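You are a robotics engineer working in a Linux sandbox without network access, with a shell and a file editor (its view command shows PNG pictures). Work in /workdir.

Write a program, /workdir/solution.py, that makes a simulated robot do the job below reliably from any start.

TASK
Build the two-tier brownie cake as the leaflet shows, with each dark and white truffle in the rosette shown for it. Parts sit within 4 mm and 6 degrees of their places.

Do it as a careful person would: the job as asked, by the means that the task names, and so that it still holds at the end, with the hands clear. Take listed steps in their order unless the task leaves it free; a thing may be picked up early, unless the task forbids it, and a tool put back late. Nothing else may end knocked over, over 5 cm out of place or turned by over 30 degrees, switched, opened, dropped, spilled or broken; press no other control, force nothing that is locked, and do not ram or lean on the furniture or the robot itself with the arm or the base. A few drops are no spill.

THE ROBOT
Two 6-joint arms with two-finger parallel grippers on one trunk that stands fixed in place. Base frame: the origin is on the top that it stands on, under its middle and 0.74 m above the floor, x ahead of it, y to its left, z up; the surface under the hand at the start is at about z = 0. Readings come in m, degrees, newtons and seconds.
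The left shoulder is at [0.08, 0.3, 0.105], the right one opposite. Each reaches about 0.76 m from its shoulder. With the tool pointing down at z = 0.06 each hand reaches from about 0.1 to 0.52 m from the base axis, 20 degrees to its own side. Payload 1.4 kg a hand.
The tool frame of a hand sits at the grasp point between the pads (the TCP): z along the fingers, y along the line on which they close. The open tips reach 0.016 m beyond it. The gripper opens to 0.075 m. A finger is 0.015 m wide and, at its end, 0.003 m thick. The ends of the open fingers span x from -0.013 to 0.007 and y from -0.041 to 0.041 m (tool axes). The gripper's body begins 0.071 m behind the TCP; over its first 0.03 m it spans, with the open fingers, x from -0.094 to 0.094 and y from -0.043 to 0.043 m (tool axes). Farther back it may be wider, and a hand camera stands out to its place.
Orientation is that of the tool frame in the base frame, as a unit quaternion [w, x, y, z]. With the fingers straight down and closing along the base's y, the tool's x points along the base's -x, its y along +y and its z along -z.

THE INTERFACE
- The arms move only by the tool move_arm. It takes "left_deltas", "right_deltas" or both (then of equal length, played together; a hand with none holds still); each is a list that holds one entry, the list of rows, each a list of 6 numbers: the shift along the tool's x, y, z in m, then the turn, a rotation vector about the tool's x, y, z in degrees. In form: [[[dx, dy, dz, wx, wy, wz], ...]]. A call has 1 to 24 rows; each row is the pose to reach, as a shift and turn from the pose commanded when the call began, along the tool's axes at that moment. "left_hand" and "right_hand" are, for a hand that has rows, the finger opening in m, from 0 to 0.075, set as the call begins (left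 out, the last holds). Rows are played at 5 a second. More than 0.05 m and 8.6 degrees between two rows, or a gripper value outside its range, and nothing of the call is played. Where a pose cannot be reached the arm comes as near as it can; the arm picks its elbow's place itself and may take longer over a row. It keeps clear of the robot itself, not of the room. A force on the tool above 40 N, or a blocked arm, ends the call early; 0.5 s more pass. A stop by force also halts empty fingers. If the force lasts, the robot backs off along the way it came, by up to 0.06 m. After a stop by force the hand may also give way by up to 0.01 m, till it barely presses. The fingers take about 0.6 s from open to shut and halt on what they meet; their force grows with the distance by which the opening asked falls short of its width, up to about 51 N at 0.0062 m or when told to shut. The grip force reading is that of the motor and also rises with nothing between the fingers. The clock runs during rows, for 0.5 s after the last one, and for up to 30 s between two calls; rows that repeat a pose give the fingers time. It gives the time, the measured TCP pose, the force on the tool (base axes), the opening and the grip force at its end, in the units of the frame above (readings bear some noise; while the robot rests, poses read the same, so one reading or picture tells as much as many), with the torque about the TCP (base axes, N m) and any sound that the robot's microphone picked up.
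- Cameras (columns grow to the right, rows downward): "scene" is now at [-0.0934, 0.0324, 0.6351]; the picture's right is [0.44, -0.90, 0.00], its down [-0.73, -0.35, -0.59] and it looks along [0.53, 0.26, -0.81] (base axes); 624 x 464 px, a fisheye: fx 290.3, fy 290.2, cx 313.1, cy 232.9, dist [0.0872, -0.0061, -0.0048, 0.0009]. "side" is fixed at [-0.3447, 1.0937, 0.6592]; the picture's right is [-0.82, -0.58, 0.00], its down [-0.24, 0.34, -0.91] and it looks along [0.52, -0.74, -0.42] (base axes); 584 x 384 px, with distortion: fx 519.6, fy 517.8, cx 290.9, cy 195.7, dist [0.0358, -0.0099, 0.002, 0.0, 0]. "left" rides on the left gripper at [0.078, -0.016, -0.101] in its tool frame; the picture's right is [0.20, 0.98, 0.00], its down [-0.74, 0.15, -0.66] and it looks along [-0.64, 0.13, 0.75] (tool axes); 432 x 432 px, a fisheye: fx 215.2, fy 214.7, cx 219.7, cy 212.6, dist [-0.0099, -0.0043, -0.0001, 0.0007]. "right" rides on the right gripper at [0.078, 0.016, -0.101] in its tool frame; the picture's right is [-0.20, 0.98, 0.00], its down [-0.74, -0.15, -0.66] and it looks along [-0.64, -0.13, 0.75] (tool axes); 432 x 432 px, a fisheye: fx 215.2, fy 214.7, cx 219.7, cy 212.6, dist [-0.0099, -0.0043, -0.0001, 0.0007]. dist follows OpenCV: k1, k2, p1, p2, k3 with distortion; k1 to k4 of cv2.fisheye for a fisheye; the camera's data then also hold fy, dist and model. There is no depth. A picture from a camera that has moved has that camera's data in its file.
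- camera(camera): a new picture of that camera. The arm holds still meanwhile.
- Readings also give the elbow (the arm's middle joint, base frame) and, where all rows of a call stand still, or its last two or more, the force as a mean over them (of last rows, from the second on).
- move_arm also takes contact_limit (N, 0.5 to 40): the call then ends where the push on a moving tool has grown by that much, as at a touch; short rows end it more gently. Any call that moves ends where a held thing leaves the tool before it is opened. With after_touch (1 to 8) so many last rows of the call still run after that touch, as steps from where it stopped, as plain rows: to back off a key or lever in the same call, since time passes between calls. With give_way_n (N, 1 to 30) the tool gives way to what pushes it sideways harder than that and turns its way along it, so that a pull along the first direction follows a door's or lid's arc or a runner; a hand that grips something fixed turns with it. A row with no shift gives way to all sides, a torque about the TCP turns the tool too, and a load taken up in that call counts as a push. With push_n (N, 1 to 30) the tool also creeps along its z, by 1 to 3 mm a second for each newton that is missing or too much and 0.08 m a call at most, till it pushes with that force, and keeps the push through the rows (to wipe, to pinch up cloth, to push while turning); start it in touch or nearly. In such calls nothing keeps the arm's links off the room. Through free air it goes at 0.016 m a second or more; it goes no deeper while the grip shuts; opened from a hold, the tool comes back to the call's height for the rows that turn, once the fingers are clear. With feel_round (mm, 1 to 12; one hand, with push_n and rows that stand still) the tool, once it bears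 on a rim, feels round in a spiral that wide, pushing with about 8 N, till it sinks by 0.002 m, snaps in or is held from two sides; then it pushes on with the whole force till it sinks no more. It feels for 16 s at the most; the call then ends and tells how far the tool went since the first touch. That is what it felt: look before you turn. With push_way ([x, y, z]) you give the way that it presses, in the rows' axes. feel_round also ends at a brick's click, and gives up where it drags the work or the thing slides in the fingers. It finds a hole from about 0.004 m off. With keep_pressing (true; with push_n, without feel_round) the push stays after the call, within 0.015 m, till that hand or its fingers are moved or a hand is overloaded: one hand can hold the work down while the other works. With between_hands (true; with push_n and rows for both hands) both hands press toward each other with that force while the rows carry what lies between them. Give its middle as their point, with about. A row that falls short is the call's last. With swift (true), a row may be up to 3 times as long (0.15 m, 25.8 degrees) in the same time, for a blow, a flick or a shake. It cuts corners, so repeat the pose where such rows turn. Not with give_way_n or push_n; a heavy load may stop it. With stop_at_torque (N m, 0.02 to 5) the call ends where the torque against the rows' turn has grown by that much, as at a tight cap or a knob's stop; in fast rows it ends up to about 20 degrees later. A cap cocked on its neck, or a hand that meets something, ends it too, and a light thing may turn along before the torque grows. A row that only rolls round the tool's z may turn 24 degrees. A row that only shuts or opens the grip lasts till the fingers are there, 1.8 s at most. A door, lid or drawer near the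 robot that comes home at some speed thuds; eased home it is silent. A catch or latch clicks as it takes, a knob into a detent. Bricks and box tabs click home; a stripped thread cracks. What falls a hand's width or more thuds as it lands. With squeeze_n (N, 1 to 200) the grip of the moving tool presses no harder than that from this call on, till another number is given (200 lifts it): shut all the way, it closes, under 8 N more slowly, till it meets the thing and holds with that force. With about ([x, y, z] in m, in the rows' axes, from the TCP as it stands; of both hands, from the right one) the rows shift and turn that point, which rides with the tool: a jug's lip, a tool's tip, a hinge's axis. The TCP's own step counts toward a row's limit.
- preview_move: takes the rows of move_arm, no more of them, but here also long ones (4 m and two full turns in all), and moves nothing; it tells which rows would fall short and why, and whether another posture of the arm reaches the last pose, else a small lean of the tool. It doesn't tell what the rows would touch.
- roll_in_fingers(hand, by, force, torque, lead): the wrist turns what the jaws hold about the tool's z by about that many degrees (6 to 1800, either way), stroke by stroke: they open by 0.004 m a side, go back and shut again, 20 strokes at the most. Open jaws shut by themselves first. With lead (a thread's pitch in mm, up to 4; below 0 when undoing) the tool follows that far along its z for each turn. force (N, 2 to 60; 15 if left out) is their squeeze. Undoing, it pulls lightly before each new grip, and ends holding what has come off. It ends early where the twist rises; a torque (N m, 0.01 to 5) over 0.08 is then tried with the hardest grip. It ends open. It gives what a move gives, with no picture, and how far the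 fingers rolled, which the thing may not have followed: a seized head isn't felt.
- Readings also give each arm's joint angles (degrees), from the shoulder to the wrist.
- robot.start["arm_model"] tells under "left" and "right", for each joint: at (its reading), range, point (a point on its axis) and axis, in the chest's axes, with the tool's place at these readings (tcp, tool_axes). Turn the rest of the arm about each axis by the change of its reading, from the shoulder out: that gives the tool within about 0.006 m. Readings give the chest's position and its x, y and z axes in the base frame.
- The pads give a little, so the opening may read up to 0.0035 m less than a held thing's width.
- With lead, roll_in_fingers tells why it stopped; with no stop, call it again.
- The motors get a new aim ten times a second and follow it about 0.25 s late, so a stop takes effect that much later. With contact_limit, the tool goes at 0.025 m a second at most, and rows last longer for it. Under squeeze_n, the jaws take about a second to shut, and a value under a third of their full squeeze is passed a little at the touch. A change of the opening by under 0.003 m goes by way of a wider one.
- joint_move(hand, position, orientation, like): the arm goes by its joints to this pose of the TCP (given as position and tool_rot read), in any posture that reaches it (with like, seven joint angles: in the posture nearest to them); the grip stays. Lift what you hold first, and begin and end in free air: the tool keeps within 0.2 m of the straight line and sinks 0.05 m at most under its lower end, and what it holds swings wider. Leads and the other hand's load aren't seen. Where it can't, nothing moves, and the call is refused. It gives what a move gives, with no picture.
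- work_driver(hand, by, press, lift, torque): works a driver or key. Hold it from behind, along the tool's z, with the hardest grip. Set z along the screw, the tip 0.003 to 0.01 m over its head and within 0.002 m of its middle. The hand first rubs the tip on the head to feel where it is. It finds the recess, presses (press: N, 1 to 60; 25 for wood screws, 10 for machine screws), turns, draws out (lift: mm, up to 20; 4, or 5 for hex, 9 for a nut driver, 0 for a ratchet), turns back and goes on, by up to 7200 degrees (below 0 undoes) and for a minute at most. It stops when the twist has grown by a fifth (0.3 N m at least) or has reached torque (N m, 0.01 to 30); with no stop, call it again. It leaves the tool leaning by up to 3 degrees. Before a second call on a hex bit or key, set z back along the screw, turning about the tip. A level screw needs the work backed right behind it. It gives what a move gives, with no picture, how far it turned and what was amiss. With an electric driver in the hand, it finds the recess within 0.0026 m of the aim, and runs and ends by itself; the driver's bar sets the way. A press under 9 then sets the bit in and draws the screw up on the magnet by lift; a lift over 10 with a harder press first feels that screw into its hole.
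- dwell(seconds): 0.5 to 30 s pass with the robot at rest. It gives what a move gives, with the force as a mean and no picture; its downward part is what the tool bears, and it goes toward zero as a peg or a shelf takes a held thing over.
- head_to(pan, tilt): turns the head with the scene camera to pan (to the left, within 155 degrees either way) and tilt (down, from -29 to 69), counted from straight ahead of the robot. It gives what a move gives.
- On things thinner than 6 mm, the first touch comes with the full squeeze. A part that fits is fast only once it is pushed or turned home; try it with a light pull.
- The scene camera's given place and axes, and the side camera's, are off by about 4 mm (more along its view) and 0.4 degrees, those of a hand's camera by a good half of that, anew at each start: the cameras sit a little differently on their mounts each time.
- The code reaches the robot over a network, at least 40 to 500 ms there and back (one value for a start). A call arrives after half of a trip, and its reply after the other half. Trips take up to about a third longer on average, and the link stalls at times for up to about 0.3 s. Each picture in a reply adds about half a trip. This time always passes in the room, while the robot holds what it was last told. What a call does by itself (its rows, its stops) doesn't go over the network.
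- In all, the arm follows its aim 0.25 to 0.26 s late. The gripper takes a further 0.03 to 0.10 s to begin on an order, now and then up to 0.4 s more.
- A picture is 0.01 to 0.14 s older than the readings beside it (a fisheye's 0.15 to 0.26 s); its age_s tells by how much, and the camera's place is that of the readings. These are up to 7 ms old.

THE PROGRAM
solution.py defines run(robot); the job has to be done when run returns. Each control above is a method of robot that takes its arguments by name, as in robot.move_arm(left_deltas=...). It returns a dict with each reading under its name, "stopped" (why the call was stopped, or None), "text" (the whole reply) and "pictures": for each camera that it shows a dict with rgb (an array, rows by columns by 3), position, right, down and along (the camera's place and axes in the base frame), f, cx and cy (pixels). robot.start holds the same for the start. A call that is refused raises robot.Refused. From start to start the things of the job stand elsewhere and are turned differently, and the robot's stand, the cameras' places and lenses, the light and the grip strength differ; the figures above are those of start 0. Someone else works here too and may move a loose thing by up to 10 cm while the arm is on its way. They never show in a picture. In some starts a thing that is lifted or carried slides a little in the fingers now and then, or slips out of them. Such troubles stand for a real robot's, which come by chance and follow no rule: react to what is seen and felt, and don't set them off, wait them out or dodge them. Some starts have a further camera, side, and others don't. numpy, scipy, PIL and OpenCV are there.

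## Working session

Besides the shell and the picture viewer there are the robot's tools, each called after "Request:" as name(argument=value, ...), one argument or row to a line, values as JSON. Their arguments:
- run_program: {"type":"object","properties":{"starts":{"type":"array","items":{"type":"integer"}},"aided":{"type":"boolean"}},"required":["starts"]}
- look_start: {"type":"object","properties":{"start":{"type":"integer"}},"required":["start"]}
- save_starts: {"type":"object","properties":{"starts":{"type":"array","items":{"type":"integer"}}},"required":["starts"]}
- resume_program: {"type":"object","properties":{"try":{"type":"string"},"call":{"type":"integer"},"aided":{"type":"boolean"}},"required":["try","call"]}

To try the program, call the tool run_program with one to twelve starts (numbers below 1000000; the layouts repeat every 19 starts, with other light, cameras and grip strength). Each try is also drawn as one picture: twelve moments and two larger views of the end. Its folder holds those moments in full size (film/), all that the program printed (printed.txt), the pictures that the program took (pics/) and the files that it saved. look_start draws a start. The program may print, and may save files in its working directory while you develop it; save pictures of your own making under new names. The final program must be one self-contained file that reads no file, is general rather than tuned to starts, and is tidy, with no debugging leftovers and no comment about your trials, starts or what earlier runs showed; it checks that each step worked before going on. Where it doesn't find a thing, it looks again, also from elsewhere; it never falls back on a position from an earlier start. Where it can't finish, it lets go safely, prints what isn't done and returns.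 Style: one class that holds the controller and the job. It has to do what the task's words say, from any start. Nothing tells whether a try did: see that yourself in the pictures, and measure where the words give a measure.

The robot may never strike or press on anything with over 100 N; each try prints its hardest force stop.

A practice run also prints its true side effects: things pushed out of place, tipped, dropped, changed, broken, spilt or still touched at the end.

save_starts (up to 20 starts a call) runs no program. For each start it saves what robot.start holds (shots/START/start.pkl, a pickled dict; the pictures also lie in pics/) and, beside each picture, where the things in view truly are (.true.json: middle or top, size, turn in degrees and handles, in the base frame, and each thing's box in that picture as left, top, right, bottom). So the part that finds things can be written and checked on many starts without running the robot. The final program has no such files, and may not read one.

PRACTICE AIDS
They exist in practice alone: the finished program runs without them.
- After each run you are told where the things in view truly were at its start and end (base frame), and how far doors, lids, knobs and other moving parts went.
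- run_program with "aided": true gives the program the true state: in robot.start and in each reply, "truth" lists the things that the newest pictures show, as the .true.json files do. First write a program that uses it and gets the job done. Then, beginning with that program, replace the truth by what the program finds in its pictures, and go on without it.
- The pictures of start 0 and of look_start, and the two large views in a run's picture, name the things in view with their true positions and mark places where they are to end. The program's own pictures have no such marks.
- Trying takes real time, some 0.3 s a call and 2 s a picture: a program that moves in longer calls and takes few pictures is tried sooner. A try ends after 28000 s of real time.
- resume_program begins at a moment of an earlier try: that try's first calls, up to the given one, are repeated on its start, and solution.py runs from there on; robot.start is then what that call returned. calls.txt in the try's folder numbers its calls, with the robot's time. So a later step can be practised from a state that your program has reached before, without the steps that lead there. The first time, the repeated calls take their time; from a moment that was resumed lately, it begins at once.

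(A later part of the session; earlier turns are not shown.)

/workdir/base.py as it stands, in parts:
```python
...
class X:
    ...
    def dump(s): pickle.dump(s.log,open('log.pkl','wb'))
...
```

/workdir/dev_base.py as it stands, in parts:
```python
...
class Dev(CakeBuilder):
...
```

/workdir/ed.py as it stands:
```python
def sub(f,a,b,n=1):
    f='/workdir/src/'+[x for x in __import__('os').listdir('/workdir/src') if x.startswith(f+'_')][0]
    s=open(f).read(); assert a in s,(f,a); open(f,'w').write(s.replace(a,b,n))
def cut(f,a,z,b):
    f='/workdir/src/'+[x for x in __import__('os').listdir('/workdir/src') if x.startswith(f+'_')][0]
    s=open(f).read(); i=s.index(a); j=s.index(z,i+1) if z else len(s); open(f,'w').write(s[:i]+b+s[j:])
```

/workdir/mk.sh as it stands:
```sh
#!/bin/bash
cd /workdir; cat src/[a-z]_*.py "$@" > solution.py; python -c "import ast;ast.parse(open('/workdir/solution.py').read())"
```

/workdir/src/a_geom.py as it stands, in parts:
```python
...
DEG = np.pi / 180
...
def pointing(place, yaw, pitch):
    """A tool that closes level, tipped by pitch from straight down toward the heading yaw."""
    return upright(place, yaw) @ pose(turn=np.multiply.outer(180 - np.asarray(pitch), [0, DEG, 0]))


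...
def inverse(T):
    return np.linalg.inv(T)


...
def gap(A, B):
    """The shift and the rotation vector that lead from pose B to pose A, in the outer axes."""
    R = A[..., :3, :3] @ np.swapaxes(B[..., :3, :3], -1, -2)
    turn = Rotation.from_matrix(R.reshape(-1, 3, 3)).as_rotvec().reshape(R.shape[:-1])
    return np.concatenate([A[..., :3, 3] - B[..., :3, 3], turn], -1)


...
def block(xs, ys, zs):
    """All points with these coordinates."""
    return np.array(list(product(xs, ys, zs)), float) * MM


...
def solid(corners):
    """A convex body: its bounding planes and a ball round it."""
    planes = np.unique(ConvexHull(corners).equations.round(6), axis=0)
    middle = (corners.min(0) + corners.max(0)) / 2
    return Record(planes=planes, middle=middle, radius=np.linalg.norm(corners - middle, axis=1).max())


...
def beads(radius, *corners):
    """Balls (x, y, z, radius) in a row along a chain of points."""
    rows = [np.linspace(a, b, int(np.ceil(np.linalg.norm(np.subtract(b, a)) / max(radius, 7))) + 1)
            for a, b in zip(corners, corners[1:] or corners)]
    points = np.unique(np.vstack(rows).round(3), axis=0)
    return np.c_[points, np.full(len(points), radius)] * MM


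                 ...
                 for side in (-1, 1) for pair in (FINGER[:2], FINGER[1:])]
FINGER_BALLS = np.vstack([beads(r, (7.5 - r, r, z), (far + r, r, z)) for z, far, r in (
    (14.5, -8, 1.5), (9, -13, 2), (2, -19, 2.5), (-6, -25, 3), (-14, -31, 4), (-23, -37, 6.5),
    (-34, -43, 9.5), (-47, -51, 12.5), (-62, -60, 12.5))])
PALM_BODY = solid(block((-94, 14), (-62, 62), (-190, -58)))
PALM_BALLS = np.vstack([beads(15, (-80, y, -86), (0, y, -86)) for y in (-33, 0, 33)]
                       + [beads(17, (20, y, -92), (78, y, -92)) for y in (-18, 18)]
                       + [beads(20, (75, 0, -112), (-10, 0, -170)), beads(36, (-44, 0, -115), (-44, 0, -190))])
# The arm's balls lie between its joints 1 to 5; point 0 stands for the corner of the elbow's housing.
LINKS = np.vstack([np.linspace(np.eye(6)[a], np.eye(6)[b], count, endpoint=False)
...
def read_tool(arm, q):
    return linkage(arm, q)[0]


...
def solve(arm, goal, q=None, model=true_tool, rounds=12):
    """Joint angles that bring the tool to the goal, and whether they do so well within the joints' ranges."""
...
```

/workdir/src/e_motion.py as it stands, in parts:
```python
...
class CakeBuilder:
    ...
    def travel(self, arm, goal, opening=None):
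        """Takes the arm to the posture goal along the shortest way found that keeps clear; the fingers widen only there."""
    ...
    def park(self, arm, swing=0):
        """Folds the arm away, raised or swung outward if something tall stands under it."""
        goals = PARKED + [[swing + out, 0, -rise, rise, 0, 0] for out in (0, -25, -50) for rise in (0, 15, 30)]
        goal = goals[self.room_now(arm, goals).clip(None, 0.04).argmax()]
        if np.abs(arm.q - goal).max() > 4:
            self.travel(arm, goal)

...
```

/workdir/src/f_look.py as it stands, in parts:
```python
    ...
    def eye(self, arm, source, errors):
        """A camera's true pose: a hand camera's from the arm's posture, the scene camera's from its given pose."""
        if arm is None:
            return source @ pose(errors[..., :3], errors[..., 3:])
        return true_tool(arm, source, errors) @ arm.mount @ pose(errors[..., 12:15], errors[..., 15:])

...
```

View /workdir/v/m.png

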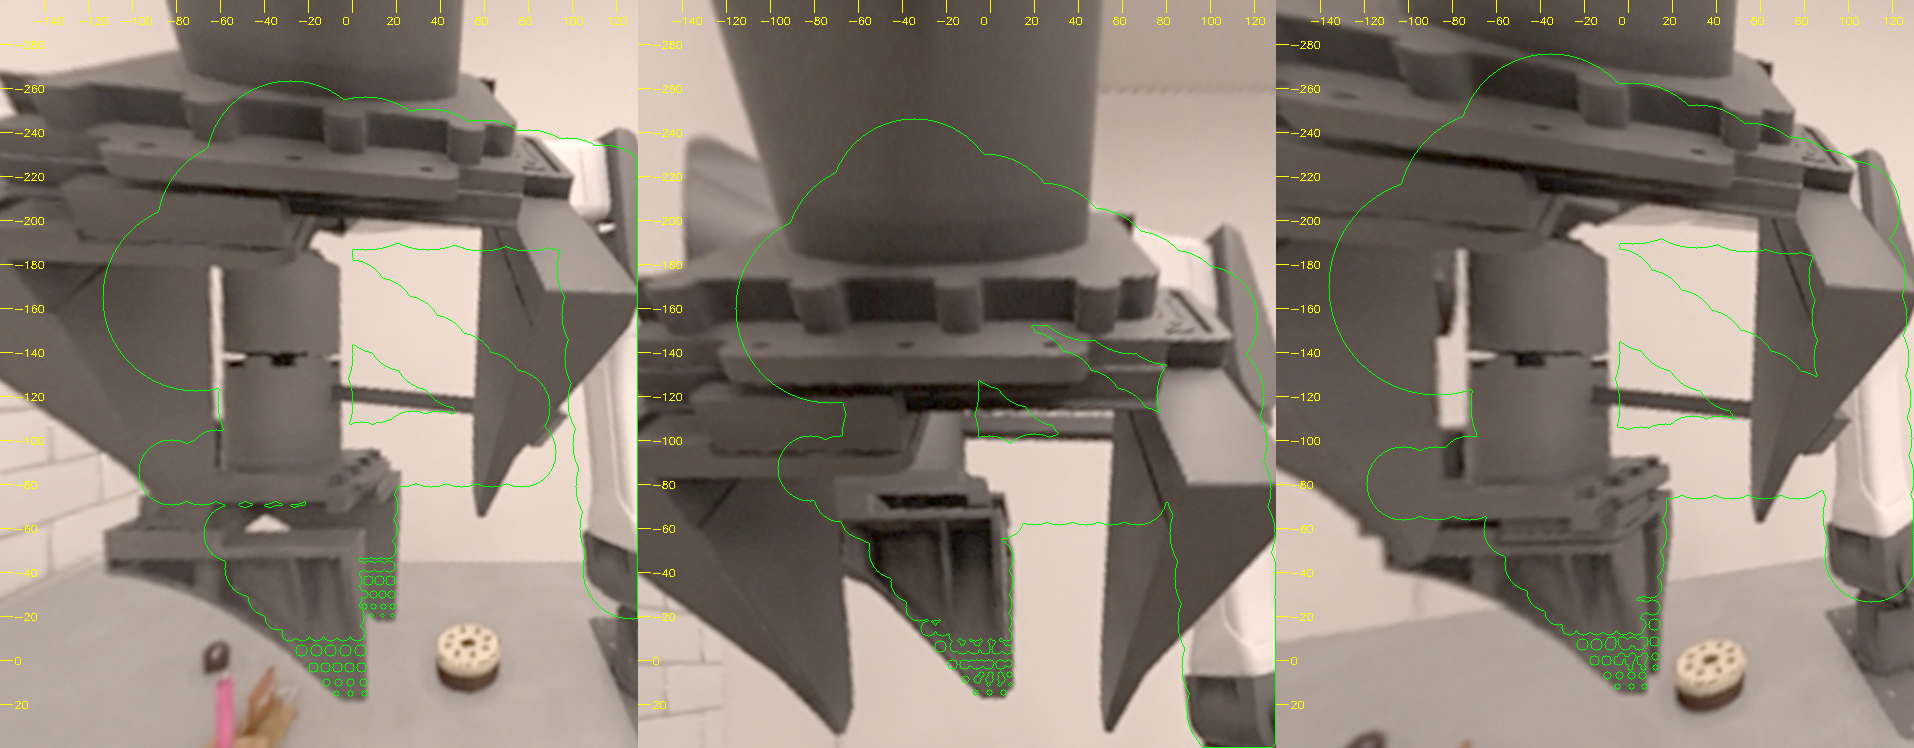

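```bash
cd /workdir; cat > p2.py <<'E'
from ed import *
cut('a','FINGER_BALLS =','# The arm\'s balls lie','''FINGER_BALLS = np.vstack([beads(r, (7.5 - r, r, z), (far + r, r, z)) for z, far, r in (
    (14.5, -9, 1.5), (9, -14, 2), (2, -20, 2.5), (-6, -27, 3), (-14, -35, 4.5), (-23, -46, 6.5),
    (-34, -57, 9.5), (-49, -70, 12.5), (-64, -95, 12.5))] + [beads(5, (-90, 5, -59), (-90, 20, -59))])
PALM_BODY = solid(block((-94, 14), (-62, 62), (-190, -58)))
PALM_BALLS = np.vstack([beads(15, (-75, y, -82), (-5, y, -82)) for y in (-33, 0, 33)]
                       + [beads(34, (-44, 0, -115), (-44, 0, -190)), beads(10, (-5, 0, -122), (65, 0, -114)),
                          beads(21, (84, -15, -108), (84, 15, -108))])
''')
E
python p2.py; cat > x5.py <<'E'

def run(robot):
    b = Dev(robot); R = b.arms[1]; b.park(b.arms[0]); b.park(R); g = np.random.default_rng(1); out = []
    b.travel(R, solve(R, pointing(np.array([.3, -.3, .15]), 0, 0))[0])
    N = 6000; r = g.uniform(.07, .17, N); P = np.c_[.06 + r, -.3 + 0 * r, g.uniform(.03, .08, N)]
    T = pointing(P, g.uniform(-130, 130, N), g.uniform(-50, 25, N)); q, _ = solve(R, T, model=read_tool, rounds=20)
    ok = (np.abs(gap(T, read_tool(R, q))).max(1) < 1e-3) & (q > R.limits[:, 0] + 2).all(1) & (q < R.limits[:, 1] - 2).all(1)
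    for x in q[ok][:500]:
        path = np.linspace(R.aim, x, 5)[1:]
        rows = gap(inverse(read_tool(R, R.aim)) @ read_tool(R, path), np.eye(4)) / ([1] * 3 + [DEG] * 3)
        try: t = robot.preview_move(right_deltas=[rows.tolist()])['text']
        except Exception as e: t = 'ERR ' + str(e)
        out.append((x, t))
    pickle.dump(out, open('prev.pkl', 'wb')); print(len(out))
E
./mk.sh dev_base.py x5.py
```

```text
(no output)
```

Request:
run_program(
  starts=[68],
  aided=true,
)

```text
start 68: the program ran to its end; ended at 179 s after 508 calls; force stops 0; side effects: none; picture: runs/020_start68/film.png
truly, at the start (base frame, m): glazed brownie cake middle [0.334, 0.135, 0.031], turned -91.0 degrees; cake pillar middle [0.46, 0.46, 0.052], turned -90.0 degrees; cake pillar middle [0.46, 0.415, 0.052], turned -90.0 degrees; cake pillar middle [0.46, 0.37, 0.052], turned -90.0 degrees; tier plate middle [0.328, 0.347, 0.031], turned 39.0 degrees; brownie layer middle [0.181, 0.368, 0.01], turned 112.0 degrees; coffee sponge layer middle [0.299, -0.111, 0.01], turned -105.0 degrees; iced top layer middle [0.509, 0.084, 0.013], turned 103.0 degrees; pink candle middle [0.385, -0.195, 0.039], turned -90.0 degrees; chocolate plaque middle [0.385, -0.244, 0.022], turned -90.0 degrees; dark truffle middle [0.45, -0.022, 0.011], turned -156.0 degrees; white truffle middle [0.428, -0.357, 0.011], turned -11.0 degrees; dark truffle middle [0.59, -0.06, 0.011], turned 141.0 degrees; white truffle middle [0.246, -0.33, 0.011], turned 98.0 degrees; dark truffle middle [0.435, -0.122, 0.011], turned -21.0 degrees; white truffle middle [0.251, -0.229, 0.011], turned -19.0 degrees
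truly, at the end (base frame, m): glazed brownie cake middle [0.334, 0.135, 0.031], turned -91.0 degrees; cake pillar middle [0.46, 0.46, 0.052], turned -90.0 degrees; cake pillar middle [0.46, 0.415, 0.052], turned -90.0 degrees; cake pillar middle [0.46, 0.37, 0.052], turned -90.0 degrees; tier plate middle [0.328, 0.347, 0.031], turned 39.0 degrees; brownie layer middle [0.181, 0.368, 0.01], turned 112.0 degrees; coffee sponge layer middle [0.299, -0.111, 0.01], turned -105.0 degrees; iced top layer middle [0.509, 0.084, 0.013], turned 103.0 degrees; pink candle middle [0.385, -0.195, 0.039], turned -90.0 degrees; chocolate plaque middle [0.385, -0.244, 0.022], turned -90.0 degrees; dark truffle middle [0.45, -0.022, 0.011], turned -156.0 degrees; white truffle middle [0.428, -0.357, 0.011], turned -11.0 degrees; dark truffle middle [0.59, -0.06, 0.011], turned 141.0 degrees; white truffle middle [0.246, -0.33, 0.011], turned 98.0 degrees; dark truffle middle [0.435, -0.122, 0.011], turned -21.0 degrees; white truffle middle [0.251, -0.229, 0.011], turned -19.0 degrees
500
```

```bash
cd /workdir && ls && wc -l src/*.py && cat mk.sh ed.py dev_base.py
```

```text
F.pkl
O.pkl
an1.py
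an2.py
an3.py
an4.py
base.py
cam.py
dev_base.py
dev_fix.py
dev_truth.py
dv.py
dv2.py
e1.py
e2.py
e3.py
ed.py
f1.py
f2.py
f3.py
fake.py
kin.py
kin_body.py
mk.sh
o1.txt
o2.txt
p1.py
p2.py
pics
runs
sd
shots
solution.py
src
src_v1
src_v2
start0
t1.py
t10.py
t11.py
t12.py
t13.py
t14.py
t15.py
t16.py
t17.py
t18.py
t19.py
t2.py
t20.py
t21.py
t22.py
t23.py
t24.py
t25.py
t26.py
t27.py
t28.py
t29.py
t3.py
t30.py
t31.py
t32.py
t33.py
t4.py
t5.py
t6.py
t7.py
t8.py
t9.py
tl.py
v
vis0.py
vm.py
x1.py
x2.py
x3.py
x4.py
x5.py
  280 src/a_geom.py
  110 src/b_kinds.py
  268 src/c_vision.py
   33 src/d_grip.py
  269 src/e_motion.py
  159 src/f_look.py
  184 src/g_handle.py
  198 src/h_place.py
 1501 total
#!/bin/bash
cd /workdir; cat src/[a-z]_*.py "$@" > solution.py; python -c "import ast;ast.parse(open('/workdir/solution.py').read())"
def sub(f,a,b,n=1):
    f='/workdir/src/'+[x for x in __import__('os').listdir('/workdir/src') if x.startswith(f+'_')][0]
    s=open(f).read(); assert a in s,(f,a); open(f,'w').write(s.replace(a,b,n))
def cut(f,a,z,b):
    f='/workdir/src/'+[x for x in __import__('os').listdir('/workdir/src') if x.startswith(f+'_')][0]
    s=open(f).read(); i=s.index(a); j=s.index(z,i+1) if z else len(s); open(f,'w').write(s[:i]+b+s[j:])


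# ================================================================== DEV
import pickle, time, traceback
np.set_printoptions(linewidth=200, suppress=True, precision=1)
NAMES = {'glazed brownie cake': CAKE, 'cake pillar': PILLAR, 'tier plate': PLATE, 'brownie layer': BROWNIE, 'coffee sponge layer': COFFEE,
         'iced top layer': ICED, 'pink candle': CANDLE, 'chocolate plaque': PLAQUE, 'dark truffle': DARK, 'white truffle': WHITE}
LOG = []; SAID = []
_match = match
def match(view, sort, guess, doubt, bodies, moves=None, pivot=None, margin=1.5 * MM):
    r = _match(view, sort, guess, doubt, bodies, moves, pivot, margin)
    LOG.append(('match', dict(views=[(view.id, view.T.copy(), view.bodies)], kind=sort.name, guess=guess, doubt=doubt, bodies=[(b.planes.astype('f4'), b.middle, b.radius) for b in bodies if np.linalg.norm(b.middle - guess[:3, 3]) < .15 + b.radius],
                              reach=moves is not None, pivot=pivot, margin=margin, T=r.T.copy(), score=r.score, share=r.share)))
    return r
class Dev(CakeBuilder):
    calls = 0; clock = 0; truth = []
    def call(self, control, **k):
        self.calls += 1; r = super().call(control, **k); self.clock = r.get('time_s', self.clock)
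        if 'truth' in r: self.truth = r['truth']
        if r.get('stopped') or 'thud' in r['text'] or 'click' in r['text']: self.say('NOTE', r.get('stopped'), [l for l in r['text'].split('\n') if 'thud' in l or 'click' in l])
        LOG.append(('call', dict(n=self.calls, control=control, args=k, reply={a: b for a, b in r.items() if a not in ('pictures', 'text')},
                                 arms=[dict(q=a.q.copy(), aim=a.aim.copy(), tool=self.tool(a), errors=a.errors.copy(), grip=a.grip, held=a.held and a.held.kind.name) for a in self.arms])))
        return r
    def look(self, arm=None, **k):
        v = super().look(arm, **k); v.id = self.calls
        LOG.append(('view', dict(id=v.id, rgb=v.rgb, blind=np.packbits(v.blind), T=v.T.copy(), focus=v.focus, centre=v.centre, bend=v.bend, arm=arm and arm.name, source=v.source,
                                 tool=getattr(v, 'tool', None), width=arm and arm.width, truth=self.truth, mount=arm and arm.mount, grey=self.greys[arm.name if arm else 'scene'],
                                 things=[(t.kind.name, t.T, None if t.base is None else t.base.kind.name, getattr(t, 'local', None), t.site is not None) for t in self.things])))
        return v
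    def say(self, *a, level=1):
        SAID.append('%d[%d %.0fs] ' % (level, self.calls, self.clock) + ' '.join(map(str, a)))
    def tell(self, what, thing, T):
        f = getattr(self, 'last', None)
        if f: self.say(what, thing.kind.name, None if T is None or thing.T is None else gap(T, thing.T) * ([1e3] * 3 + [57] * 3), 's%.2f h%.2f chi %.0f%s' % (f.score, f.share, getattr(f, 'surprise', -1), ' MOVED' * getattr(f, 'moved', 0)), level=2 if T is not None else 1)
    def versus(self, sort, T):
        c = T[:3, 3] + T[:3, 2] * sort.height / 2; C = [t for t in self.truth if NAMES.get(t['name']) is sort]
        if not C: return ''
        t = min(C, key=lambda t: np.linalg.norm(c - t['centre'])); return 'TRUE %s tilt %s yaw %s' % (((t['centre'] - c) * 1e3).round(0), t['tilt'], t['yaw'])
def run(robot):
    b = Dev(robot); t = time.process_time()
    try: b.build()
    except Exception: b.say('CRASH', traceback.format_exc()[-1200:])
    b.say('cpu', round(time.process_time() - t)); pickle.dump(LOG, open('log.pkl', 'wb')); open('said.txt', 'w').write('\n'.join(SAID) + '\n')
    print(SAID[-1], 'troubles', sum('TROUBLE' in s for s in SAID), 'crash' * any('CRASH' in s for s in SAID))
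```

```bash
cd /workdir && cat src/a_geom.py src/b_kinds.py
```

```text
"""Builds the two-tier brownie cake with two soft arms, from pictures alone.

Lengths are in metres, joint angles, yaws and pitches in degrees, rotation vectors in radians.
A pose is a 4 x 4 matrix in the base frame; most helpers also take stacks of them.
"""
from itertools import product
from types import SimpleNamespace as Record

import cv2
import numpy as np
from scipy.spatial import ConvexHull
from scipy.spatial.distance import cdist
from scipy.spatial.transform import Rotation

MM = 1e-3
DEG = np.pi / 180
UP = np.array([0.0, 0.0, 1.0])


# ------------------------------------------------------------------ poses

def unit(v):
    return v / np.maximum(np.linalg.norm(v, axis=-1, keepdims=True), 1e-12)


def pose(place=(0, 0, 0), turn=(0, 0, 0)):
    """The pose with this origin and this rotation vector."""
    place, turn = np.broadcast_arrays(np.asarray(place, float), np.asarray(turn, float))
    T = np.zeros(place.shape[:-1] + (4, 4))
    T[..., :3, :3] = Rotation.from_rotvec(turn.reshape(-1, 3).copy()).as_matrix().reshape(T[..., :3, :3].shape)
    T[..., :3, 3] = place
    T[..., 3, 3] = 1
    return T


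def upright(place, yaw=0.0):
    return pose(place, np.multiply.outer(yaw, UP) * DEG)


def pointing(place, yaw, pitch):
    """A tool that closes level, tipped by pitch from straight down toward the heading yaw."""
    return upright(place, yaw) @ pose(turn=np.multiply.outer(180 - np.asarray(pitch), [0, DEG, 0]))


def lifted(T, height):
    return pose(np.multiply.outer(height, UP)) @ T


def inverse(T):
    return np.linalg.inv(T)


def carry(T, points):
    return points @ np.swapaxes(T[..., :3, :3], -1, -2) + T[..., None, :3, 3]


def gap(A, B):
    """The shift and the rotation vector that lead from pose B to pose A, in the outer axes."""
    R = A[..., :3, :3] @ np.swapaxes(B[..., :3, :3], -1, -2)
    turn = Rotation.from_matrix(R.reshape(-1, 3, 3)).as_rotvec().reshape(R.shape[:-1])
    return np.concatenate([A[..., :3, 3] - B[..., :3, 3], turn], -1)


def heading(v):
    return np.arctan2(v[..., 1], v[..., 0]) / DEG


def wrapped(angle):
    return (angle + 180) % 360 - 180


def tilt(T):
    return np.arccos(np.clip(T[2, 2], -1, 1)) / DEG


def spread(shift_mm, turn_deg):
    """Standard deviations of a pose."""
    return np.r_[np.broadcast_to(shift_mm, 3) * MM, np.broadcast_to(turn_deg, 3) * DEG]


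def around(count, first=0.0):
    """Level unit vectors, evenly round a circle."""
    angle = (first + np.arange(count) * 360 / count) * DEG
    return np.c_[np.cos(angle), np.sin(angle), np.zeros(count)]


# ------------------------------------------------------------------ shapes (given in mm)

def lathe(*profile, sides=48):
    """Level circles of points, each given by radius and height."""
    return np.vstack([around(sides) * r + UP * z for r, z in profile]) * MM


def block(xs, ys, zs):
    """All points with these coordinates."""
    return np.array(list(product(xs, ys, zs)), float) * MM


def slab(xs, ys, zs, corner=5):
    """A block with rounded upright edges."""
    ways = around(16, 11.25)
    inner = np.c_[np.where(ways[:, 0] < 0, xs[0] + corner, xs[1] - corner), np.where(ways[:, 1] < 0, ys[0] + corner, ys[1] - corner)]
    return np.vstack([np.c_[inner + ways[:, :2] * corner * 1.02, np.full(16, z)] for z in zs]) * MM


def solid(corners):
    """A convex body: its bounding planes and a ball round it."""
    planes = np.unique(ConvexHull(corners).equations.round(6), axis=0)
    middle = (corners.min(0) + corners.max(0)) / 2
    return Record(planes=planes, middle=middle, radius=np.linalg.norm(corners - middle, axis=1).max())


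def post(radius, foot, top):
    return solid(lathe((radius * 1.01, foot), (radius * 1.01, top), sides=16))


def placed(body, T):
    return Record(planes=body.planes @ inverse(T), middle=T[:3, :3] @ body.middle + T[:3, 3], radius=body.radius)


def beads(radius, *corners):
    """Balls (x, y, z, radius) in a row along a chain of points."""
    rows = [np.linspace(a, b, int(np.ceil(np.linalg.norm(np.subtract(b, a)) / max(radius, 7))) + 1)
            for a, b in zip(corners, corners[1:] or corners)]
    points = np.unique(np.vstack(rows).round(3), axis=0)
    return np.c_[points, np.full(len(points), radius)] * MM


def hoop(radius, z, thickness):
    """Balls along the inside of a round edge."""
    count = int(2 * np.pi * radius / max(1.4 * thickness, 9))
    return np.c_[around(count) * (radius - thickness) + UP * z, np.full(count, thickness)] * MM


def clearance(balls, bodies, most=0.05):
    """For each set of balls, the least room to any of the bodies."""
    room = np.full(balls.shape[:-1], most)
    for body in bodies:
        near = np.linalg.norm(balls[..., :3] - body.middle, axis=-1) - balls[..., 3] < body.radius + most
        close = balls[near]
        distance = (close[:, :3] @ body.planes[:, :3].T + body.planes[:, 3]).max(1) - close[:, 3]
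        room[near] = np.minimum(room[near], distance)
    return room.min(-1)


def hidden(eye, points, bodies, margin):
    """Which points have one of the bodies between them and the eye."""
    behind = np.zeros(len(points), bool)
    for body in bodies:
        outside = body.planes[:, :3] @ eye + body.planes[:, 3] - margin
        rate = (points - eye) @ body.planes[:, :3].T + 1e-12
        crossing = -outside / rate
        enter = np.where(rate < 0, crossing, 0).max(1).clip(0)
        leave = np.where(rate > 0, crossing, 1).min(1).clip(None, 1)
        behind |= enter < leave
    return behind


# ------------------------------------------------------------------ the arms

JOINTS = [0, 1, 3, 4, 5, 6]
FRICTION = np.array([0.35, 0.95, 0.85, 0.6, 0.68, 0.62])        # how far a joint trails its aim
PLAY = np.array([0.19, 0.06, 0.02, 0.05, 0.12, 0.11])        # how far a link trails its motor
FLEX = np.array([0, 0.067, 0.106, 0.515, 0.737, 0])             # degrees per N m
# What is learnt about an arm: joint offsets, shift and tilt of its base, shift and turn of its camera.
ARM_DOUBT = np.r_[0.6, 0.8, 0.5, 3.5, 1.8, 3.5, spread([15, 15, 0.8], [0.6, 0.6, 0.01]), spread(2.2, 0.22)]
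PARKED = np.array([-12.0, -42, 128, 45, 90, 0])
BENT = 36           # an arm swings about its aim if its elbow is much straighter than this
POLE = solid(block((-70, 28), (-40, 40), (0, 700)))             # it carries the head
OPEN = 0.075
# A finger from its tip back: tool z, x of its far side, thickness. Its near side is at x = 7.5.
FINGER = ((16, -8, 3), (-12, -30, 7), (-46, -50, 25), (-71, -65, 25))
FINGER_BODIES = [solid(np.vstack([block((far, 7.5), (0, side * thick), (z,)) for z, far, thick in pair]))
                 for side in (-1, 1) for pair in (FINGER[:2], FINGER[1:])]
FINGER_BALLS = np.vstack([beads(r, (7.5 - r, r, z), (far + r, r, z)) for z, far, r in (
    (14.5, -9, 1.5), (9, -14, 2), (2, -20, 2.5), (-6, -27, 3), (-14, -35, 4.5), (-23, -46, 6.5),
    (-34, -57, 9.5), (-49, -70, 12.5), (-64, -95, 12.5))] + [beads(5, (-90, 5, -59), (-90, 20, -59))])
PALM_BODY = solid(block((-94, 14), (-62, 62), (-190, -58)))
PALM_BALLS = np.vstack([beads(15, (-75, y, -82), (-5, y, -82)) for y in (-33, 0, 33)]
                       + [beads(34, (-44, 0, -115), (-44, 0, -190)), beads(10, (-5, 0, -122), (65, 0, -114)),
                          beads(21, (84, -15, -108), (84, 15, -108))])
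# The arm's balls lie between its joints 1 to 5; point 0 stands for the corner of the elbow's housing.
LINKS = np.vstack([np.linspace(np.eye(6)[a], np.eye(6)[b], count, endpoint=False)
                   for a, b, count in ((1, 2, 7), (2, 0, 1), (0, 3, 6), (3, 4, 2), (4, 5, 1))])
ELBOW, WRIST, PALM = 7, 14, len(LINKS)      # where these begin among the balls


def make_arm(name, start):
    model, chest = start["arm_model"][name], np.array(start["chest position"])
    axes = unit(np.array(model["axis"], float)[JOINTS])
    points = np.array(model["point"])[JOINTS] + chest
    screws = np.zeros((6, 4, 4))
    screws[:, :3, :3] = np.cross(np.eye(3), axes[:, None])
    screws[:, :3, 3] = np.cross(points, axes)
    home = pose(np.array(model["tcp"]) + chest, Rotation.from_matrix(np.transpose(model["tool_axes"])).as_rotvec())
    return Record(name=name, side=np.sign(points[0, 1]), axes=axes, points=points, screws=screws, home=home,
                  at=np.array(model["at"])[JOINTS], limits=np.array(model["range"])[JOINTS],
                  errors=np.zeros(len(ARM_DOUBT)), friction=FRICTION.copy(), sag=np.zeros(6), way=np.zeros(6),
                  q=np.array(start[f"{name}_joint angles"])[JOINTS], aim=None, synced=False, mount=None,
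                  calibrated=False, held=None, grip=None, taken=None, opening=OPEN)


def linkage(arm, q):
    """The tool's pose as the motors would read it, with each joint's axis and a point on it."""
    T, axes, points = np.eye(4), [], []
    for j, screw in enumerate(arm.screws):
        angle = (q[..., j, None, None] - arm.at[j]) * DEG
        T = T @ (np.eye(4) + np.sin(angle) * screw + (1 - np.cos(angle)) * (screw @ screw))
        axes.append(T[..., :3, :3] @ arm.axes[j])
        points.append(T[..., :3, :3] @ arm.points[j] + T[..., :3, 3])
    return T @ arm.home, np.stack(axes, -2), np.stack(points, -2)


def read_tool(arm, q):
    return linkage(arm, q)[0]


def levers(arm, q, point=(0, 0, 0)):
    """How far a point of the tool shifts and the tool turns for a degree of each joint."""
    T, axes, points = linkage(arm, q)
    return np.concatenate([np.cross(axes, carry(T, np.array([point])) - points), axes], -1) * DEG


def true_tool(arm, q, errors=None):
    """The tool's pose with the arm's learnt errors and its sag under its own weight."""
    errors = arm.errors if errors is None else errors
    T, axes, points = linkage(arm, q + errors[..., :6])
    weights = ((1.3, 1, (points[..., 1, :] + points[..., 2, :]) / 2),
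               (1.0, 2, (points[..., 2, :] + points[..., 3, :]) / 2),
               (0.6, 3, points[..., 4, :]), (0.9, 5, T[..., :3, 3] - 0.11 * T[..., :3, 2]))
    torque = sum((np.cross(place[..., None, :] - points, -9.81 * mass * UP) * axes).sum(-1) * (np.arange(6) <= last)
                 for mass, last, place in weights)
    base = pose(arm.points[0] + errors[..., 6:9], errors[..., 9:12]) @ pose(-arm.points[0])
    return base @ read_tool(arm, q + errors[..., :6] + FLEX * torque)


def solve(arm, goal, q=None, model=true_tool, rounds=12):
    """Joint angles that bring the tool to the goal, and whether they do so well within the joints' ranges."""
    if q is None:
        q = np.tile([0.0, 10, 90, 50, 90, 0], goal.shape[:-2] + (1,))
        bearing = heading(goal[..., :3, 3] - 0.1 * goal[..., :3, 2] - arm.points[0])
        q[..., 0] = -bearing * arm.side
        q[..., 5] = wrapped(heading(goal[..., :3, 1]) - 90 - bearing).clip(-100, 100) * arm.side
    q = q + np.zeros(goal.shape[:-2] + (6,))
    scale = np.array([1, 1, 1, 0.2, 0.2, 0.2])
    for _ in range(rounds):
        miss = gap(goal, model(arm, q)) * scale
        if np.abs(miss).max() < 1e-5:
            break
        effect = levers(arm, q) / DEG * scale
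        normal = effect @ np.swapaxes(effect, -1, -2) + 1e-5 * np.eye(6)
        step = np.linalg.solve(normal, effect @ miss[..., None])[..., 0] / DEG
        q = q + step / np.maximum(1, np.abs(step).max(-1, keepdims=True) / 30)
    return q, (np.abs(miss).max(-1) < 3e-4) & (leeway(arm, q) > 0)


def leeway(arm, q):
    """Degrees left to the nearest limit of the joints' ranges or of what keeps the arm steady and off its own base."""
    low = np.maximum(arm.limits[:, 0] + 2, [-125, -60, BENT - 10, -80, 25, -180])
    high = np.minimum(arm.limits[:, 1] - 2, [125, 100, 146, 180, 155, 180])
    return np.minimum(q - low, high - q).min(-1)


def arm_balls(arm, q, opening, load=None):
    """Balls that fill the arm, its hand and a load (balls in the tool frame) in each posture."""
    T = true_tool(arm, q)
    _, axes, points = linkage(arm, q)
    forearm = unit(points[..., 3, :] - points[..., 2, :])
    points[..., 0, :] = points[..., 2, :] + 0.058 * np.cross(forearm, axes[..., 2, :]) + 0.014 * forearm
    links = np.concatenate([LINKS @ points, np.full(q.shape[:-1] + (len(LINKS), 1), 0.045)], -1)
    finger = FINGER_BALLS + [0, opening / 2, 0, 0]
    hand = np.vstack([PALM_BALLS, finger, finger * [1, -1, 1, 1]] + ([] if load is None else [load]))
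    radii = np.broadcast_to(hand[:, 3:], q.shape[:-1] + (len(hand), 1))
    return np.concatenate([links, np.concatenate([carry(T, hand[:, :3]), radii], -1)], -2)


def hand_bodies(T, opening):
    shifts = [pose([0, side * opening / 2, 0]) for side in (-1, -1, 1, 1)]
    return [placed(body, T @ shift) for body, shift in zip(FINGER_BODIES, shifts)] + [placed(PALM_BODY, T)]


# ------------------------------------------------------------------ the things
# A thing's frame is at the middle of its foot. The cake's -y side has the plaque's slot.

# Colours as ranges of brightness, redness and yellowness, all measured against the grey table.
GREY = (0.3, 2.0), (-0.025, 0.005), (-0.025, 0.01)
TAN = (0.35, 1.3), (0.16, 0.5), (0.17, 0.5)
GLAZE = (0.1, 0.5), (0.11, 0.28), (-0.02, 0.1)
BROWN = (0.15, 0.5), (0.17, 0.35), (0.04, 0.16)
BITTER = (0.05, 0.5), (0.05, 0.15), (-0.02, 0.06)
MILK = (0.25, 0.8), (0.28, 0.45), (0.12, 0.27)
CREAM = (0.65, 1.9), (0.02, 0.08), (0.07, 0.15)
ICING = (0.7, 1.8), (0.05, 0.16), (0.1, 0.22)
PLASTIC = (1.5, 2.4), (-0.015, 0.02), (-0.005, 0.03)
PRINT = (0.7, 2.2), (0.025, 0.07), (0.035, 0.08)
PINK = (0.3, 1.3), (0.3, 1.0), (-0.45, -0.08)

CAKE_TOP = 52 * MM
ROSETTES = around(6) * 75.8 * MM
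HOLES = around(3, 90) * 32.9 * MM
SLOT = np.array([0, -86.4 * MM, 0])


def kind(name, outlines, bodies, height, patches=(), ring=None, yaws=(0,), balls=None, width=0.0, tips=0.0, squeeze=10):
    """What a kind of thing looks like and how it is held.

    outlines are convex sets of points, each with the sign of the step in brightness out across its rim (0: any).
    patches are points on the thing with their colour; the points of the ring lack the first patch's colour.
    width is the part between the fingers, tips how high over the foot they end, squeeze their force.
    """
    return Record(name=name, outlines=outlines, bodies=bodies, height=height * MM, patches=patches, ring=ring,
                  yaws=np.array(yaws, float), balls=balls, width=width * MM, tips=tips * MM, squeeze=squeeze)


def rod(name, radius, length, bevel, colour, sign, **grip):
    shape = lathe((radius - bevel, 0), (radius, bevel), (radius, length - bevel), (radius - bevel, length))
    return kind(name, [(shape, sign)], [post(radius, 0, length)], length,
                [(block((0,), (0,), np.linspace(0.4, 0.9, 5) * length), colour)],
                balls=beads(radius, (0, 0, radius), (0, 0, length - radius)), width=2 * radius, **grip)


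def truffle(name, colour):
    shape = lathe((11.3, 0), (11.9, 8), (11.9, 12), (11.4, 15.6), (10.1, 18.3), (8, 20.3), (5, 21.7), (0, 22.4))
    return kind(name, [(shape, 0)], [post(12, 0, 22)], 22, [(lathe((8.5, 11), sides=8), colour)], lathe((21, 11), sides=8),
                balls=beads(12, (0, 0, 11)), width=24, tips=10, squeeze=8)


def layer(name, height, hole, colour, *edges):
    outlines = [(lathe((29.7, 0), (29.7, height)), 0), (lathe((hole, height)), 1), *(edges or [(lathe((29.7, height)), 0)])]
    return kind(name, outlines, [post(29.7, 0, height)], height, [(lathe((13, height), (23, height), sides=7), colour)],
                lathe((47, height / 2), sides=10), balls=hoop(29.7, height / 2, height / 2), width=59, tips=5)


CAKE = kind("cake", [], [post(118, 0, 4), post(100, 0, 53.5), solid(block((-18, 18), (-95, -78), (50, 61)))]
            + [placed(post(19, 50, 61), pose(place)) for place in ROSETTES], 61,
            [(np.vstack([lathe((48, 52), sides=6), around(6, 30)[[0, 1, 2, 3, 5]] * 0.086 + CAKE_TOP * UP]), GLAZE),
             (np.vstack([lathe((15.6, 59), sides=4) + place for place in ROSETTES]), TAN),
             (block((-10, 0, 10), (-92.5, -80), (60,)), TAN)], lathe((150, 20), sides=10), range(0, 360, 6))
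RACK = kind("pillar rack", [(slab((-20.3, 20.3), (-69, 69), zs), 0) for zs in ((0, 23), (23,))],
            [solid(block((-20.3, 20.3), (-69, 69), (0, 23)))], 23, [(block((-13, 13), (-61, -23, 23, 61), (23,)), TAN)],
            np.vstack([block((-42, 42), (-50, 0, 50), (12,)), block((-10, 10), (-88, 88), (12,))]), range(-90, 90, 10))
HOLDER = kind("candle holder", [(slab((-20.1, 20.1), ys, zs), 0) for ys, zs in (
                  ((-72.2, 20), (0, 2)), ((-20.2, 20), (0, 18.2)), ((-20.2, 20), (18.2,)))],
              [solid(block((-20.1, 20.1), (-20.2, 20), (0, 18.2))), solid(block((-9, 9), (-69, -29), (0, 13)))], 20,
              [(np.vstack([block((-13, 13), (-13, 13), (18,)), block((-13, 13), (-64, -36), (4,))]), TAN),
               (block((0,), (0,), (45, 55, 65)), PINK)],
              np.vstack([block((-42, 42), (-55, 5), (10,)), block((-10, 10), (-92, 40), (10,))]), range(0, 360, 12))
SLOPE = pose(turn=[0, -60 * DEG, 0])
LEAFLET = kind("leaflet", [(carry(SLOPE, block((2, 303), (-210, 210), (0,))), 0)],
               [solid(np.vstack([block((0, 200), (-210, 210), (0,)), block((152,), (-210, 210), (263,))]))], 263,
               [(carry(SLOPE, np.vstack([block((18, 280), (-130, 0, 130), (0,)), block((18, 90, 180, 280), (-194, 194), (0,))])), PRINT)],
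               carry(SLOPE, np.vstack([block((-18, 325), (-170, -60, 60, 170), (0,)), block((20, 130, 240), (-230, 230), (0,))])),
               range(-48, 49, 4))
PILLAR = rod("pillar", 7.5, 95, 1.5, PLASTIC, -1, tips=56, squeeze=15)
CANDLE = rod("candle", 5, 70, 0.3, PINK, 0, tips=38)
DARK = truffle("dark truffle", BITTER)
WHITE = truffle("white truffle", CREAM)
PLAQUE = kind("plaque", [(block((-17, 17), (-2.5, 2.5), (0, 36)), 0)], [solid(block((-17, 17), (-2.5, 2.5), (0, 36)))], 36,
              [(block((-11, 0, 11), (0,), (14, 31)), MILK)], width=5, tips=19,
              balls=np.vstack([beads(2.5, (-14.5, 0, z), (14.5, 0, z)) for z in (2.5, 18, 33.5)]))
PLATE = kind("tier plate", [(lathe((49.3, 10), (49.3, 14)), 0), (lathe((4.7, 14), (4.7, 60), (3.5, 62)), 0)],
             [post(50, 0, 14), post(4.7, 14, 62)], 62, [(lathe((22, 14), (41, 14), sides=8), PLASTIC)], lathe((64, 10), sides=12),
             balls=np.vstack([hoop(50, 7, 7), hoop(30, 7, 7)]), width=9.5, tips=22, squeeze=20)
SOCKETS = kind("sockets", [(lathe((8.3, 3)) + hole, 1) for hole in HOLES], [], 10)
BROWNIE = layer("brownie layer", 20, 6, BROWN)
COFFEE = layer("coffee sponge layer", 20, 6, TAN)
ICED = layer("iced top layer", 25.3, 7.4, ICING, (lathe((29.6, 16), (29.6, 24.7)), 0), (lathe((28.4, 25.7)), -1))

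# What stands on the table, large things first, and what stands in the rack and the holder.
LOOSE = [LEAFLET, CAKE, RACK, HOLDER, PLATE, COFFEE, ICED, BROWNIE] + [WHITE, DARK] * 3
STORED = ([(PILLAR, RACK, pose([0, y * MM, 4 * MM])) for y in (-45, 0, 45)]
          + [(CANDLE, HOLDER, pose(4 * MM * UP)), (PLAQUE, HOLDER, upright([0, -49 * MM, 4 * MM], -90))])
LOST = np.array([0.05, 0.05, 0.5])     # doubt about x, y and yaw of a thing that may have been moved


def site(sort, on, place, entry, yaws=range(0, 360, 15)):
    """Where a part belongs in the frame of the thing it goes on, how far above that it first meets it, its turns there."""
    return Record(kind=sort, on=on, T=pose(place), entry=entry * MM, spins=upright([0, 0, 0], np.array(yaws, float)))


PILLAR_DEPTH = 35.5
# The leaflet's steps in their order. White and dark truffles take turns; the plaque's writing faces outward.
STEPS = ([site(PILLAR, CAKE, hole + (CAKE_TOP - PILLAR_DEPTH * MM) * UP, PILLAR_DEPTH) for hole in HOLES]
         + [site(sort, CAKE, place + CAKE_TOP * UP, 7.5) for sort, place in zip([WHITE, DARK] * 3, ROSETTES)]
         + [site(PLAQUE, CAKE, SLOT + CAKE_TOP * UP, 9, [0]),
            site(PLATE, CAKE, 102 * MM * UP, 9.5, [0, 120, 240]),
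            site(BROWNIE, PLATE, 14 * MM * UP, 48),
            site(COFFEE, PLATE, 34 * MM * UP, 28),
            site(ICED, PLATE, 54 * MM * UP, 8),
            site(CANDLE, ICED, 8 * MM * UP, 17.5)])
```

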